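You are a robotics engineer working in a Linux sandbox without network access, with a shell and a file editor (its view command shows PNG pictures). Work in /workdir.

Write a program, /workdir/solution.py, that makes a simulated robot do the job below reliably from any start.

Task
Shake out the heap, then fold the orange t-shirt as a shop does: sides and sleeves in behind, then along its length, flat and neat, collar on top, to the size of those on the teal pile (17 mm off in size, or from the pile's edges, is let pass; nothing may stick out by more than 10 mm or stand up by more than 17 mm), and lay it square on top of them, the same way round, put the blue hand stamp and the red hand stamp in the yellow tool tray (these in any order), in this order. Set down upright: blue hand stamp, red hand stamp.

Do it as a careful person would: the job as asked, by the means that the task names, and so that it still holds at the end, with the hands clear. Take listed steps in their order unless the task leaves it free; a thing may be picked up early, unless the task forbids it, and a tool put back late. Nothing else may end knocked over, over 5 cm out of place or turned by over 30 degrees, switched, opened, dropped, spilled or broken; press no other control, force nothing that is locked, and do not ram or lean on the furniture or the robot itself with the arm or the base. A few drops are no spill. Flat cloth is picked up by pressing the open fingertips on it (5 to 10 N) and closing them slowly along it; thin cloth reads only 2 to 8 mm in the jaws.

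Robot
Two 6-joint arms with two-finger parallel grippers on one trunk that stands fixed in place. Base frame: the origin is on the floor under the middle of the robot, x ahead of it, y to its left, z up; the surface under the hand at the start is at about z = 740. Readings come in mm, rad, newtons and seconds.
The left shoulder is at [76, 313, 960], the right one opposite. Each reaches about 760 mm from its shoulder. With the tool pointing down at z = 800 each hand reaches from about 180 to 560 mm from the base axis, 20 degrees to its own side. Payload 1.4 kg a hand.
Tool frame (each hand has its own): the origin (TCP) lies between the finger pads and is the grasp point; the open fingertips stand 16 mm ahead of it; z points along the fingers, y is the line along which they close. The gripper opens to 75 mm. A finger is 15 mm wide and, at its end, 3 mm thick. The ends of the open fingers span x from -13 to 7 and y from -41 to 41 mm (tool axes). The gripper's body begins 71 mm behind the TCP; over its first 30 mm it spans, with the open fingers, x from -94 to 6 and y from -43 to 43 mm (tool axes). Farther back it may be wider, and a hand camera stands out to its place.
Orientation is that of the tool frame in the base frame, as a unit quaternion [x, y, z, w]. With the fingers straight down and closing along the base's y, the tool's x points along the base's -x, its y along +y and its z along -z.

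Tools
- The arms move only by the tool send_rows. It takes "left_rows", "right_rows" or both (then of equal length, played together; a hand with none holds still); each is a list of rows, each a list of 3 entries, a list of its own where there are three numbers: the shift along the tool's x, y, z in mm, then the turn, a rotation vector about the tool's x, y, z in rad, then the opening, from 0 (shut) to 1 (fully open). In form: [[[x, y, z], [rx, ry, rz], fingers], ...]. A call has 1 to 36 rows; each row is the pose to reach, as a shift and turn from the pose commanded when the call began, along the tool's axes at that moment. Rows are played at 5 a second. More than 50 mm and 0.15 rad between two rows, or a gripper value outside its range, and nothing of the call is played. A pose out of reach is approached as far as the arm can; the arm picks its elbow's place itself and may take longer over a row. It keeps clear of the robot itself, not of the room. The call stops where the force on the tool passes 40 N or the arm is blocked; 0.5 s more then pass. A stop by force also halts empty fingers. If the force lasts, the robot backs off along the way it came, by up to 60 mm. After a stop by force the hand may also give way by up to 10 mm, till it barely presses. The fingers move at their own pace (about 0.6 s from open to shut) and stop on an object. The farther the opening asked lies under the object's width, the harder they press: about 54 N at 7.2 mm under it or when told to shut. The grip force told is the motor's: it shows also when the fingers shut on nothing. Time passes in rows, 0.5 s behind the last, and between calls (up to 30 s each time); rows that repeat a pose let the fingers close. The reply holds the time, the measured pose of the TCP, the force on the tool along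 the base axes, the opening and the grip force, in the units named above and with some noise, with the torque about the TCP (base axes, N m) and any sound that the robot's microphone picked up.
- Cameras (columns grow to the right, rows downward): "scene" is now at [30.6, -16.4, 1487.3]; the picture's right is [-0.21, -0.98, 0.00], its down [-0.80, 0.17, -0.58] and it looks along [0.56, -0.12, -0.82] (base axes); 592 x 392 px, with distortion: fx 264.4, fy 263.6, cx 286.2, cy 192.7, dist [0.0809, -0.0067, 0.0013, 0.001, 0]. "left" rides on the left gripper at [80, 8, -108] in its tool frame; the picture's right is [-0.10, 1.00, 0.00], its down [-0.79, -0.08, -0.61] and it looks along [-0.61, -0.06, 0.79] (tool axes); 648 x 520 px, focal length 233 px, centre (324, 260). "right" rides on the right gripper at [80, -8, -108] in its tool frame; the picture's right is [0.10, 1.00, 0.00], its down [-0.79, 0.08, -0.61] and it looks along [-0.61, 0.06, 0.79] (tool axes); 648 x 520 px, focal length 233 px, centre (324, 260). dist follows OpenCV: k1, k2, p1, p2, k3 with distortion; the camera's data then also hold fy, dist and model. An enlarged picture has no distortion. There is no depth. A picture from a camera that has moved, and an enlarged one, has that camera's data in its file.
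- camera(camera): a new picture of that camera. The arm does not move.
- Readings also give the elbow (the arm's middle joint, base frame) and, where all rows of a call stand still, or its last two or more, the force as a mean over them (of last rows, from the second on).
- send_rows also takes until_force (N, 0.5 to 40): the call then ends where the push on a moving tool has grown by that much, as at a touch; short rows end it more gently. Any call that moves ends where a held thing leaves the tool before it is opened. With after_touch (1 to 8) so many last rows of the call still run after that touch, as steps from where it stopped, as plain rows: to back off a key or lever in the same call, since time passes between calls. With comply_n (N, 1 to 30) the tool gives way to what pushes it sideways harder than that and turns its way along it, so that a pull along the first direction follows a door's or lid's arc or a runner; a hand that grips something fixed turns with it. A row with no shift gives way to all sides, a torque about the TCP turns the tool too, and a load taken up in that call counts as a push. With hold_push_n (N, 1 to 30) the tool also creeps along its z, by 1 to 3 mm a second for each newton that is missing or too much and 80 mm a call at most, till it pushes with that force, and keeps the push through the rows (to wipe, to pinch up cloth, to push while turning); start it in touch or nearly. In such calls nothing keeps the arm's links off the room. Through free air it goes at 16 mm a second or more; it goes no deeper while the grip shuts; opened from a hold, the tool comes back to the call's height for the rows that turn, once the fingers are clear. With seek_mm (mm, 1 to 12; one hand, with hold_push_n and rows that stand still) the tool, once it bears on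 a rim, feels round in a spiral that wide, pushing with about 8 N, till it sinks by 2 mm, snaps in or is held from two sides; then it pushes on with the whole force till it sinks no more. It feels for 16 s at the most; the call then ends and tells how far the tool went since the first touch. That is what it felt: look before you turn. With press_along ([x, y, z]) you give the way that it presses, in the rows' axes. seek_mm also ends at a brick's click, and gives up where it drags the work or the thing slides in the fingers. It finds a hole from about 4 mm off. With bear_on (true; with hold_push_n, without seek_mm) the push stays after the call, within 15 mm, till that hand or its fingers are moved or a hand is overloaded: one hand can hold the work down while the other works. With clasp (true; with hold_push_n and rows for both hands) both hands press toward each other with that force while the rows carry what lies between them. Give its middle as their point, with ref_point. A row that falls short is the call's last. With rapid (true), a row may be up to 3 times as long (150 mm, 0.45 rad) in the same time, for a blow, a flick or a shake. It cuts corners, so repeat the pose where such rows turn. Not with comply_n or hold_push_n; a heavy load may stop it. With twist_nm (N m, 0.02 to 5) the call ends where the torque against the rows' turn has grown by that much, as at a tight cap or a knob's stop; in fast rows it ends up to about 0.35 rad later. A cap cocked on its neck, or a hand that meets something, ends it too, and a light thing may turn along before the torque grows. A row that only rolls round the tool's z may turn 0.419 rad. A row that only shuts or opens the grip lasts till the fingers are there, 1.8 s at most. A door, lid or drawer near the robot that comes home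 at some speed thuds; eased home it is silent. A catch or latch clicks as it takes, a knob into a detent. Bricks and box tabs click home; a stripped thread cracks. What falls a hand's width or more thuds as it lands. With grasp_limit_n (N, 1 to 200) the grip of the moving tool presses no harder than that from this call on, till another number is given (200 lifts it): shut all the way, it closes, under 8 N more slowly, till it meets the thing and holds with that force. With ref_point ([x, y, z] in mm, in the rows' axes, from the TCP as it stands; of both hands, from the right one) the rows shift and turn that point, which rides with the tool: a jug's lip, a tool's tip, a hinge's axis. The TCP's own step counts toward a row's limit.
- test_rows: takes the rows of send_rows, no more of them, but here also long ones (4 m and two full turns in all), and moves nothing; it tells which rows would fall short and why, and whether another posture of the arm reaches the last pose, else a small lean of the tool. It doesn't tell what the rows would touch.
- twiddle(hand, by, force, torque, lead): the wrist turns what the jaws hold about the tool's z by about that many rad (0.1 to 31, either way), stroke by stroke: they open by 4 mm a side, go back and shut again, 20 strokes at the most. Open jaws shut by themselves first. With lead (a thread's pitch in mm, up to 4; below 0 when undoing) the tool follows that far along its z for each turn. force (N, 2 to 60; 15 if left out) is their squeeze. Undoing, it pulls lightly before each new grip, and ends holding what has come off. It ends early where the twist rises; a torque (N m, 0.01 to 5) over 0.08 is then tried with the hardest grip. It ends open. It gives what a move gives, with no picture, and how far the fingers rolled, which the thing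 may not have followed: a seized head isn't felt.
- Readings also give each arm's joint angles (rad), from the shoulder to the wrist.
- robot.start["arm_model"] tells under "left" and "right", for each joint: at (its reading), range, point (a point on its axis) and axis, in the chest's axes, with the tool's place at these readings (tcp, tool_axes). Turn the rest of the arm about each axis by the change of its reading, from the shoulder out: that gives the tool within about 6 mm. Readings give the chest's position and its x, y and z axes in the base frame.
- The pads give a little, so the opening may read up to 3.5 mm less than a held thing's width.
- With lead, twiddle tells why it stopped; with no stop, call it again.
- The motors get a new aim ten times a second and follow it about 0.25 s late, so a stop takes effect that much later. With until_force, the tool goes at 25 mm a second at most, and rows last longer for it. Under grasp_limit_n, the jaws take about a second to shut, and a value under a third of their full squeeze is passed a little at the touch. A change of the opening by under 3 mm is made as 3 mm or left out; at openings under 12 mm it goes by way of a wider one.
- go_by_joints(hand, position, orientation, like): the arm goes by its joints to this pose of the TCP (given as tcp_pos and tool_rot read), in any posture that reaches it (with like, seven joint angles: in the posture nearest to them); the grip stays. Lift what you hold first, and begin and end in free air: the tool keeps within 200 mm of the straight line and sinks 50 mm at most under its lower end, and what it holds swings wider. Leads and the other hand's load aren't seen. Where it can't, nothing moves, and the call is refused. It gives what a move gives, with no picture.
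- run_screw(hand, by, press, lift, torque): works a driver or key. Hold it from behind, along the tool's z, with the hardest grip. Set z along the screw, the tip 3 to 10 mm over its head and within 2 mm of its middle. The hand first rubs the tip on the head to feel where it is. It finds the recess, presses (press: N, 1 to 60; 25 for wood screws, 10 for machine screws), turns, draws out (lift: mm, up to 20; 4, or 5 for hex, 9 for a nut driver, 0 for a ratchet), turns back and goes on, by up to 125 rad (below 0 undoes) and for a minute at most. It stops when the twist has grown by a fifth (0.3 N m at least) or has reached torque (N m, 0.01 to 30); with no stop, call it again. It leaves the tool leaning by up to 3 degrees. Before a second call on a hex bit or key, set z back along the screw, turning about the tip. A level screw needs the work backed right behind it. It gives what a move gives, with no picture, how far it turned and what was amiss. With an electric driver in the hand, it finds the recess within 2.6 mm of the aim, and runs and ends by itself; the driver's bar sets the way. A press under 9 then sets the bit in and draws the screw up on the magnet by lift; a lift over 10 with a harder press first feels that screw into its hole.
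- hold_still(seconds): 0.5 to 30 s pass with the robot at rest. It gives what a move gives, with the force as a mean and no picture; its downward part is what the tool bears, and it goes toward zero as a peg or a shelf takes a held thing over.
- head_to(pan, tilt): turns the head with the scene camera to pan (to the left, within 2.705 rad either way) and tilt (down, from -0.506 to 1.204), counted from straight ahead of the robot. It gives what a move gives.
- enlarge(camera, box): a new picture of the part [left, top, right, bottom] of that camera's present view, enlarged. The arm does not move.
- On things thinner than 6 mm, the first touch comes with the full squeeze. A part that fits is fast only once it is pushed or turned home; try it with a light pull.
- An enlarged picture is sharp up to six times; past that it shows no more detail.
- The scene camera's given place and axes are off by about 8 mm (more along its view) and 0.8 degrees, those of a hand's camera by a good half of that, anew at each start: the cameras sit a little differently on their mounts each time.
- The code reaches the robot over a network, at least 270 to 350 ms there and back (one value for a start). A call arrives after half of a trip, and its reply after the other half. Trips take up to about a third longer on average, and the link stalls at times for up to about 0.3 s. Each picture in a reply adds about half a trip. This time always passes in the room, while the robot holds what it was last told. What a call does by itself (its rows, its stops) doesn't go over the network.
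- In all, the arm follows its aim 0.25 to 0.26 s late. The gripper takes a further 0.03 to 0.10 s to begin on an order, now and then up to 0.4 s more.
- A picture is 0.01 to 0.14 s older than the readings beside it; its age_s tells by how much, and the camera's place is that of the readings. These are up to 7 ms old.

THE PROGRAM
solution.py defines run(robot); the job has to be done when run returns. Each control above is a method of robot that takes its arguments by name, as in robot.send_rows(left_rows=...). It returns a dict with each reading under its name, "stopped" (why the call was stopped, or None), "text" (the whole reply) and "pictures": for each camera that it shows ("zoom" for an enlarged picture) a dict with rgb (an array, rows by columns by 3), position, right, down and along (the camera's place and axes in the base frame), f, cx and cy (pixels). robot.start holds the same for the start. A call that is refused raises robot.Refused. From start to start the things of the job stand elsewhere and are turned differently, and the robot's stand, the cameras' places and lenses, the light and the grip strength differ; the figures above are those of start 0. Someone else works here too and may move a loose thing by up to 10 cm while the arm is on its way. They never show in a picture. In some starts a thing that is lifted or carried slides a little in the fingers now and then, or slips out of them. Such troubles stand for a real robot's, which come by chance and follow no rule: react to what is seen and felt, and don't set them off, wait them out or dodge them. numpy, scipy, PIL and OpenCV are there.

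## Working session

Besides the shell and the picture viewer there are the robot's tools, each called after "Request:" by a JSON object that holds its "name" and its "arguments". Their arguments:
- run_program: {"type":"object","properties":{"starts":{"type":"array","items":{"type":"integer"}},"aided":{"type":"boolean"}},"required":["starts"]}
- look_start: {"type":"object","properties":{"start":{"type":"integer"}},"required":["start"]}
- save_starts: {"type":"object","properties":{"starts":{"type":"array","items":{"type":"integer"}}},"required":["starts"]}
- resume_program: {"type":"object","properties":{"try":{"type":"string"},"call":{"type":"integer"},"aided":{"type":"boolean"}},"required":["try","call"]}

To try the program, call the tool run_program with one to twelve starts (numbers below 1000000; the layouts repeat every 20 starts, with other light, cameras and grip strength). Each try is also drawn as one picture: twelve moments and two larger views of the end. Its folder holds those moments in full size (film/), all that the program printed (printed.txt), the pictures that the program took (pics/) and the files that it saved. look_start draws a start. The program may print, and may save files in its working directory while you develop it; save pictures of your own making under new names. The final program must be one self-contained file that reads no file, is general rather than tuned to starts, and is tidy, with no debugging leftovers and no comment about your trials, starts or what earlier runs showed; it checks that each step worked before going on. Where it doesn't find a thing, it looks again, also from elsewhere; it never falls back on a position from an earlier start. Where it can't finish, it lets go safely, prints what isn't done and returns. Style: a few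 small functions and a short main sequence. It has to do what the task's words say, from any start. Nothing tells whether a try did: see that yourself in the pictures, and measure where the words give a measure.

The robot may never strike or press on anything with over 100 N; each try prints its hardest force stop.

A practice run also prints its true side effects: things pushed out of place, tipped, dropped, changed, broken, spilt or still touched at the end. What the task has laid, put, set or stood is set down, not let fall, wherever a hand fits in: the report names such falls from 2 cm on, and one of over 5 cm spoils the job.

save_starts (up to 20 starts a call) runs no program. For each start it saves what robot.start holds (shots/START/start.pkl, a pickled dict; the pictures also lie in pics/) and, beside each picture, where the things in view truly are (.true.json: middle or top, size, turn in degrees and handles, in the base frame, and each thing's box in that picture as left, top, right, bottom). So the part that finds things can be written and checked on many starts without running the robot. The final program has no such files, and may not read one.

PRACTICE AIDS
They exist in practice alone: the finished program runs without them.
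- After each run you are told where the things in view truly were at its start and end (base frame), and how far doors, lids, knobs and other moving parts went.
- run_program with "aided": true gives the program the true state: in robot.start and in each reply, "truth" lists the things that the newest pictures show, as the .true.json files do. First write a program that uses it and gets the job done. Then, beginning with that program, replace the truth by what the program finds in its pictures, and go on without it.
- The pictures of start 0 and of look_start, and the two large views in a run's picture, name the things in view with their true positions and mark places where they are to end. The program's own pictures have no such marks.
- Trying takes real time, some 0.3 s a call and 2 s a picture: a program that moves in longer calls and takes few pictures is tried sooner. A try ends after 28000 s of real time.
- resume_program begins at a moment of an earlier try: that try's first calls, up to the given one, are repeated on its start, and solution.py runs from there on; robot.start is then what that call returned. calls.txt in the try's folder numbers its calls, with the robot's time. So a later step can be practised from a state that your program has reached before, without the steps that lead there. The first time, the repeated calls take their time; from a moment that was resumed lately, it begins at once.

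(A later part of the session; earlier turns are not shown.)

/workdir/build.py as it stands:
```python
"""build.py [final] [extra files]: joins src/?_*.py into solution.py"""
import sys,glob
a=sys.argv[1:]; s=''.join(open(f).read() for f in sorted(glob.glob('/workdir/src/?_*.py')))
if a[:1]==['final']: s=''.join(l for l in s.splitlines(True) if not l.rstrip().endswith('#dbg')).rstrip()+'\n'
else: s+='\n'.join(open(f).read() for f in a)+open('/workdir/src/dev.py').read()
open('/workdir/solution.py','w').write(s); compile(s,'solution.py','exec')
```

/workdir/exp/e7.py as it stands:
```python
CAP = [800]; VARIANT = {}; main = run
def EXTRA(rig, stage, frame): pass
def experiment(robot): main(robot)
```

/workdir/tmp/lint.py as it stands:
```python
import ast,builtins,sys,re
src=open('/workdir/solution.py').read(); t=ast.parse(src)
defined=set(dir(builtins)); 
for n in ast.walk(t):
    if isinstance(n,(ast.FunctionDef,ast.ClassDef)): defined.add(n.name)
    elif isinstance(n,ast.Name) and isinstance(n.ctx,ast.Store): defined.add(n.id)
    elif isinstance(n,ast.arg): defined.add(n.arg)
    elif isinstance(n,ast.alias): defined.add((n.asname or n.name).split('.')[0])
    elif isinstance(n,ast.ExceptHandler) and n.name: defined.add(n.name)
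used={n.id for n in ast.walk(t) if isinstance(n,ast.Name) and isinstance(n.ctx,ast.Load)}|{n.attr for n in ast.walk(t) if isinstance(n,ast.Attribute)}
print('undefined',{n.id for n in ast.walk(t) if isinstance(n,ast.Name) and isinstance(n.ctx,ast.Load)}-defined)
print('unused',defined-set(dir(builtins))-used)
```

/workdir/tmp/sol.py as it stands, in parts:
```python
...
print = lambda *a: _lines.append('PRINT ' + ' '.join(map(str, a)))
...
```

Request:
{"name": "run_program", "arguments": {"starts": [324,335,344,355,307], "aided": true}}

```text
start 324: the program crashed; ended at 371 s after 152 calls; force stops 0; side effects: te shirt is still touched; picture: runs/070_start324/film.png
truly, at the start (base frame, mm): orange t-shirt middle [316.0, -252.0, 772.0], its own corners (two of the hem, then the upper outer ends) [[320.0, -331.0, 741.0], [311.0, -259.0, 741.0], [414.0, -203.0, 741.0], [239.0, -307.0, 741.0]], the middle of its top edge [338.0, -168.0, 745.0], 20% lying open; blue hand stamp middle [533.0, 258.0, 771.0], turned -105.0 degrees; tray top [610.0, 355.0, 753.0], turned -105.0 degrees; red hand stamp middle [620.0, 235.0, 771.0], turned -105.0 degrees; folded teal t-shirt middle [316.0, 239.0, 780.0], turned -86.0 degrees; folded teal t-shirt middle [310.0, 244.0, 759.0], turned -89.0 degrees; shirt pile ware board middle [313.0, 242.0, 744.0], turned -87.0 degrees
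truly, at the end (base frame, mm): orange t-shirt middle [378.0, -166.0, 745.0], its own corners (two of the hem, then the upper outer ends) [[548.0, 42.0, 742.0], [275.0, 55.0, 768.0], [310.0, -242.0, 741.0], [573.0, -304.0, 749.0]], the middle of its top edge [333.0, -358.0, 742.0], 85% lying open; blue hand stamp middle [533.0, 258.0, 771.0], turned -105.0 degrees; tray top [610.0, 355.0, 753.0], turned -105.0 degrees; red hand stamp middle [620.0, 235.0, 771.0], turned -105.0 degrees; folded teal t-shirt middle [316.0, 239.0, 780.0], turned -86.0 degrees; folded teal t-shirt middle [310.0, 244.0, 759.0], turned -89.0 degrees; shirt pile ware board middle [313.0, 242.0, 744.0], turned -87.0 degrees; class ware board middle [602.0, 323.0, 744.0], turned -105.0 degrees; yellow tool tray middle [610.0, 355.0, 764.0], turned -105.0 degrees
Traceback (most recent call last):
  File "solution.py", line 1391, in run
    raise RuntimeError("capped practice build, not the program to keep")
RuntimeError: capped practice build, not the program to keep

start 335: the program crashed; ended at 322 s after 139 calls; force stops 0; side effects: none; picture: runs/070_start335/film.png
truly, at the start (base frame, mm): orange t-shirt middle [334.0, -258.0, 772.0], its own corners (two of the hem, then the upper outer ends) [[330.0, -179.0, 741.0], [339.0, -251.0, 741.0], [236.0, -307.0, 741.0], [411.0, -203.0, 741.0]], the middle of its top edge [312.0, -342.0, 745.0], 21% lying open; blue hand stamp middle [531.0, 266.0, 771.0], turned -112.0 degrees; tray top [621.0, 352.0, 753.0], turned -112.0 degrees; red hand stamp middle [614.0, 232.0, 771.0], turned -112.0 degrees; folded teal t-shirt middle [328.0, 289.0, 780.0], turned -88.0 degrees; folded teal t-shirt middle [322.0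, 295.0, 759.0], turned -91.0 degrees; shirt pile ware board middle [325.0, 292.0, 744.0], turned -89.0 degrees
truly, at the end (base frame, mm): orange t-shirt middle [317.0, 285.0, 802.0], its own corners (two of the hem, then the upper outer ends) [[359.0, 304.0, 799.0], [362.0, 250.0, 803.0], [388.0, 255.0, 791.0], [373.0, 241.0, 809.0]], the middle of its top edge [418.0, 288.0, 792.0], 29% lying open; blue hand stamp middle [531.0, 266.0, 771.0], turned -112.0 degrees; tray top [621.0, 352.0, 753.0], turned -112.0 degrees; red hand stamp middle [614.0, 232.0, 771.0], turned -112.0 degrees; folded teal t-shirt middle [328.0, 289.0, 780.0], turned -88.0 degrees; folded teal t-shirt middle [322.0, 295.0, 759.0], turned -91.0 degrees; shirt pile ware board middle [325.0, 292.0, 744.0], turned -89.0 degrees; yellow tool tray middle [621.0, 352.0, 764.0], turned -112.0 degrees
Traceback (most recent call last):
  File "solution.py", line 1391, in run
    raise RuntimeError("capped practice build, not the program to keep")
RuntimeError: capped practice build, not the program to keep

start 344: the program crashed; ended at 372 s after 146 calls; force stops 0; side effects: te shirt is still touched; picture: runs/070_start344/film.png
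truly, at the start (base frame, mm): orange t-shirt middle [316.0, -252.0, 772.0], its own corners (two of the hem, then the upper outer ends) [[320.0, -331.0, 741.0], [311.0, -259.0, 741.0], [414.0, -203.0, 741.0], [239.0, -307.0, 741.0]], the middle of its top edge [338.0, -168.0, 745.0], 20% lying open; blue hand stamp middle [533.0, 258.0, 771.0], turned -105.0 degrees; tray top [610.0, 355.0, 753.0], turned -105.0 degrees; red hand stamp middle [620.0, 235.0, 771.0], turned -105.0 degrees; folded teal t-shirt middle [316.0, 239.0, 780.0], turned -86.0 degrees; folded teal t-shirt middle [310.0, 244.0, 759.0], turned -89.0 degrees; shirt pile ware board middle [313.0, 242.0, 744.0], turned -87.0 degrees
truly, at the end (base frame, mm): orange t-shirt middle [304.0, 231.0, 805.0], its own corners (two of the hem, then the upper outer ends) [[351.0, 238.0, 798.0], [337.0, 239.0, 807.0], [363.0, 199.0, 803.0], [339.0, 221.0, 810.0]], the middle of its top edge [417.0, 244.0, 792.0], 28% lying open; folded teal t-shirt middle [317.0, 239.0, 780.0], turned -86.0 degrees; folded teal t-shirt middle [310.0, 244.0, 759.0], turned -89.0 degrees; shirt pile ware board middle [313.0, 242.0, 744.0], turned -87.0 degrees; class ware board middle [602.0, 323.0, 744.0], turned -105.0 degrees; yellow tool tray middle [610.0, 355.0, 764.0], turned -105.0 degrees
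Traceback (most recent call last):
  File "solution.py", line 1391, in run
    raise RuntimeError("capped practice build, not the program to keep")
RuntimeError: capped practice build, not the program to keep

start 355: the program crashed; ended at 320 s after 128 calls; force stops 0; side effects: none; picture: runs/070_start355/film.png
truly, at the start (base frame, mm): orange t-shirt middle [334.0, -258.0, 772.0], its own corners (two of the hem, then the upper outer ends) [[330.0, -179.0, 741.0], [338.0, -251.0, 741.0], [236.0, -307.0, 741.0], [411.0, -203.0, 741.0]], the middle of its top edge [312.0, -342.0, 745.0], 21% lying open; blue hand stamp middle [531.0, 266.0, 771.0], turned -112.0 degrees; tray top [621.0, 351.0, 753.0], turned -112.0 degrees; red hand stamp middle [614.0, 232.0, 771.0], turned -112.0 degrees; folded teal t-shirt middle [328.0, 289.0, 780.0], turned -88.0 degrees; folded teal t-shirt middle [322.0, 294.0, 759.0], turned -91.0 degrees; shirt pile ware board middle [325.0, 292.0, 744.0], turned -89.0 degrees
truly, at the end (base frame, mm): orange t-shirt middle [313.0, 280.0, 803.0], its own corners (two of the hem, then the upper outer ends) [[365.0, 301.0, 800.0], [363.0, 272.0, 799.0], [375.0, 234.0, 805.0], [358.0, 239.0, 817.0]], the middle of its top edge [430.0, 290.0, 792.0], 28% lying open; blue hand stamp middle [531.0, 266.0, 771.0], turned -112.0 degrees; tray top [621.0, 351.0, 753.0], turned -112.0 degrees; red hand stamp middle [614.0, 232.0, 771.0], turned -112.0 degrees; folded teal t-shirt middle [328.0, 289.0, 780.0], turned -88.0 degrees; folded teal t-shirt middle [322.0, 294.0, 759.0], turned -91.0 degrees; shirt pile ware board middle [325.0, 292.0, 744.0], turned -89.0 degrees; yellow tool tray middle [621.0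, 351.0, 764.0], turned -112.0 degrees; class ware board middle [608.0, 321.0, 744.0], turned -112.0 degrees
Traceback (most recent call last):
  File "solution.py", line 1391, in run
    raise RuntimeError("capped practice build, not the program to keep")
RuntimeError: capped practice build, not the program to keep

start 307: the program crashed; ended at 360 s after 152 calls; force stops 0; side effects: none; picture: runs/070_start307/film.png
truly, at the start (base frame, mm): orange t-shirt middle [316.0, -252.0, 772.0], its own corners (two of the hem, then the upper outer ends) [[320.0, -331.0, 741.0], [311.0, -259.0, 741.0], [414.0, -203.0, 741.0], [239.0, -307.0, 741.0]], the middle of its top edge [338.0, -168.0, 745.0], 20% lying open; blue hand stamp middle [531.0, 243.0, 771.0], turned -94.0 degrees; tray top [589.0, 353.0, 753.0], turned -94.0 degrees; red hand stamp middle [621.0, 237.0, 771.0], turned -94.0 degrees; folded teal t-shirt middle [321.0, 343.0, 780.0], turned -88.0 degrees; folded teal t-shirt middle [315.0, 348.0, 759.0], turned -91.0 degrees; shirt pile ware board middle [318.0, 346.0, 744.0], turned -89.0 degrees
truly, at the end (base frame, mm): orange t-shirt middle [310.0, 334.0, 802.0], its own corners (two of the hem, then the upper outer ends) [[368.0, 368.0, 802.0], [368.0, 303.0, 800.0], [367.0, 334.0, 797.0], [331.0, 324.0, 802.0]], the middle of its top edge [428.0, 347.0, 792.0], 31% lying open; blue hand stamp middle [531.0, 243.0, 771.0], turned -94.0 degrees; tray top [589.0, 353.0, 753.0], turned -94.0 degrees; red hand stamp middle [621.0, 237.0, 771.0], turned -94.0 degrees; folded teal t-shirt middle [315.0, 348.0, 759.0], turned -91.0 degrees; shirt pile ware board middle [318.0, 346.0, 744.0], turned -89.0 degrees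; yellow tool tray middle [589.0, 353.0, 764.0], turned -94.0 degrees; class ware board middle [586.0, 320.0, 744.0], turned -94.0 degrees
Traceback (most recent call last):
  File "solution.py", line 1391, in run
    raise RuntimeError("capped practice build, not the program to keep")
RuntimeError: capped practice build, not the program to keep
```

```bash
cd /workdir; cp tmp/final_070.py solution.py; for d in runs/070_start*; do echo "== $d"; grep -E "PRINT|sleeve (left|right) \[ ?3|TimeoutError: cap|^\s+short" $d/log.txt | cut -c1-110;  grep -A2 -E "^\s+strip " $d/log.txt | grep -v -E "strip|^--" | cut -c1-120; grep -E "^\s+final" $d/log.txt | cut -c1-40; grep -E "^\s+square" $d/log.txt | tail -1; done; cp tmp/final_070.py tmp/keep.py; python3 build.py exp/e7.py; cp solution.py tmp/sol.py; cp tmp/final_070.py solution.py; python3 tmp/k10.py 070 pack final
```

```text
== runs/070_start307
      sleeve left [395.2 149.3]
      sleeve right [ 393.2 -138.4]
      short [-11.   1.  -3.   4.] out 1.18 4.61 1.58
 [[-94. -94. -93. -93. -93. -91. -90. -88. -87. -87. -88. -88. -89. -89. -88. -89. -90. -89.]
 [ 93.  94.  94.  93.  92.  91.  90.  90.  90.  90.  89.  89.  88.  86.  87.  84.  84.  82.]]
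      final [-1.8 -0.3 -0.9  9.6] [[  7.
      square [[219, 105], [16, 108], [15, -92], [230, -89]] neck [ 7. -0.] z 802.00 top 820.00
== runs/070_start324
      sleeve left [392.2 147.7]
      sleeve right [ 394.7 -143.4]
PRINT Starting the shirt again: the sides of the shirt are not folded in to the pile's width
TimeoutError: cap
 [[-89. -88. -86. -83. -80. -77. -74. -77. -73. -74. -76. -79. -80. -80. -82. -82. -83. -82.]
 [ 83.  84.  83.  83.  81.  81.  80.  81.  82.  81.  81.  79.  79.  79.  78.  77.  78.  77.]]
== runs/070_start335
      sleeve left [387.4 150.7]
      sleeve right [ 375.  -139.5]
      short [-2.  5.  7.  3.] out 1.48 6.86 1.88
 [[-97. -96. -94. -92. -88. -84. -83. -85. -85. -85. -86. -86. -85. -84. -86. -85. -84. -87.]
 [ 92.  94.  91.  90.  87.  87.  86.  87.  87.  87.  87.  86.  85.  80.  83.  82.  82.  82.]]
      final [-1.6  2.5  3.  -2.4] [[ 12.
      square [[227, 89], [9, 92], [13, -89], [236, -86]] neck [25.  4.] z 802.00 top 820.00
== runs/070_start344
      sleeve left [388.6 151.8]
      sleeve right [ 392.6 -141.4]
TimeoutError: cap
 [[-93. -94. -92. -92. -88. -90. -91. -92. -89. -88. -87. -86. -86. -86. -86. -85. -83. -82.]
 [ 89.  90.  92.  92.  89.  88.  87.  88.  90.  89.  88.  87.  85.  84.  83.  80.  77.  75.]]
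      square [[221, 98], [10, 83], [20, -87], [228, -81]] neck [18.  4.] z 806.00 top 833.00
== runs/070_start355
      sleeve left [393.6 145.3]
      sleeve right [ 394.4 -149.5]
      short [ 1. 12.  0. 10.] out 0.90 10.57 1.51
 [[-95. -93. -91. -89. -86. -81. -82. -84. -83. -82. -82. -83. -84. -84. -84. -82. -81. -82.]
 [ 88.  88.  89.  88.  86.  86.  85.  84.  84.  83.  83.  82.  83.  83.  84.  83.  82.  82.]]
      final [3.1 7.3 0.6 3.3] [[ 15.  11
      square [[221, 101], [19, 97], [24, -88], [229, -81]] neck [13.  3.] z 803.00 top 824.00
```

View /workdir/tmp/s.png

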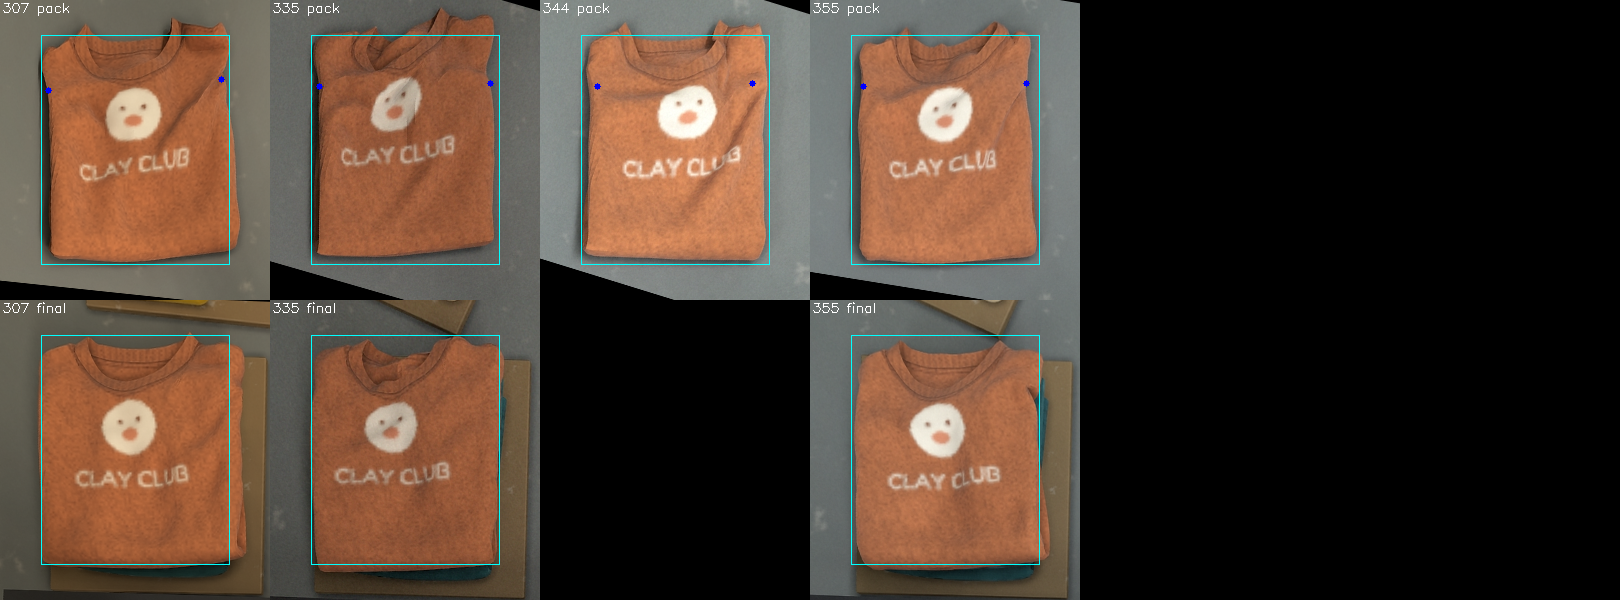

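```bash
cd /workdir; python3 build.py final; cmp solution.py tmp/final_070.py && echo same; python3 tmp/lint.py; grep -n -i -E "dbg|VARIANT|truth|open\(|pickle|imread|imwrite|practice|RuntimeError" solution.py; python3 -c "import runpy; print(callable(runpy.run_path('solution.py')['run']))"; diff tmp/final_065.py solution.py | grep -c '^[<>]'; tail -22 solution.py
```

```text
same
undefined set()
unused {'run', '_', '__init__'}
True
6
def do_stamp(rig, colour, other, u):
    for _ in range(3):
        try:
            return put_stamp(rig, colour, other, u)
        except Mishap as mishap:
            print("Starting the stamp again:", mishap)
            let_go(rig, ["left"])
    raise Mishap(f"the {colour} stamp does not stand in the tray")


def run(robot):
    rig = Rig(robot)
    try:
        calibrate(rig)
    except Mishap as mishap:
        print("Nothing is done:", mishap)
        return
    for step, *arguments in ((do_shirt,), (do_stamp, "red", "blue", 18), (do_stamp, "blue", "red", -42)):
        try:
            step(rig, *arguments)
        except Mishap as mishap:
            print("Not done:", mishap)
```

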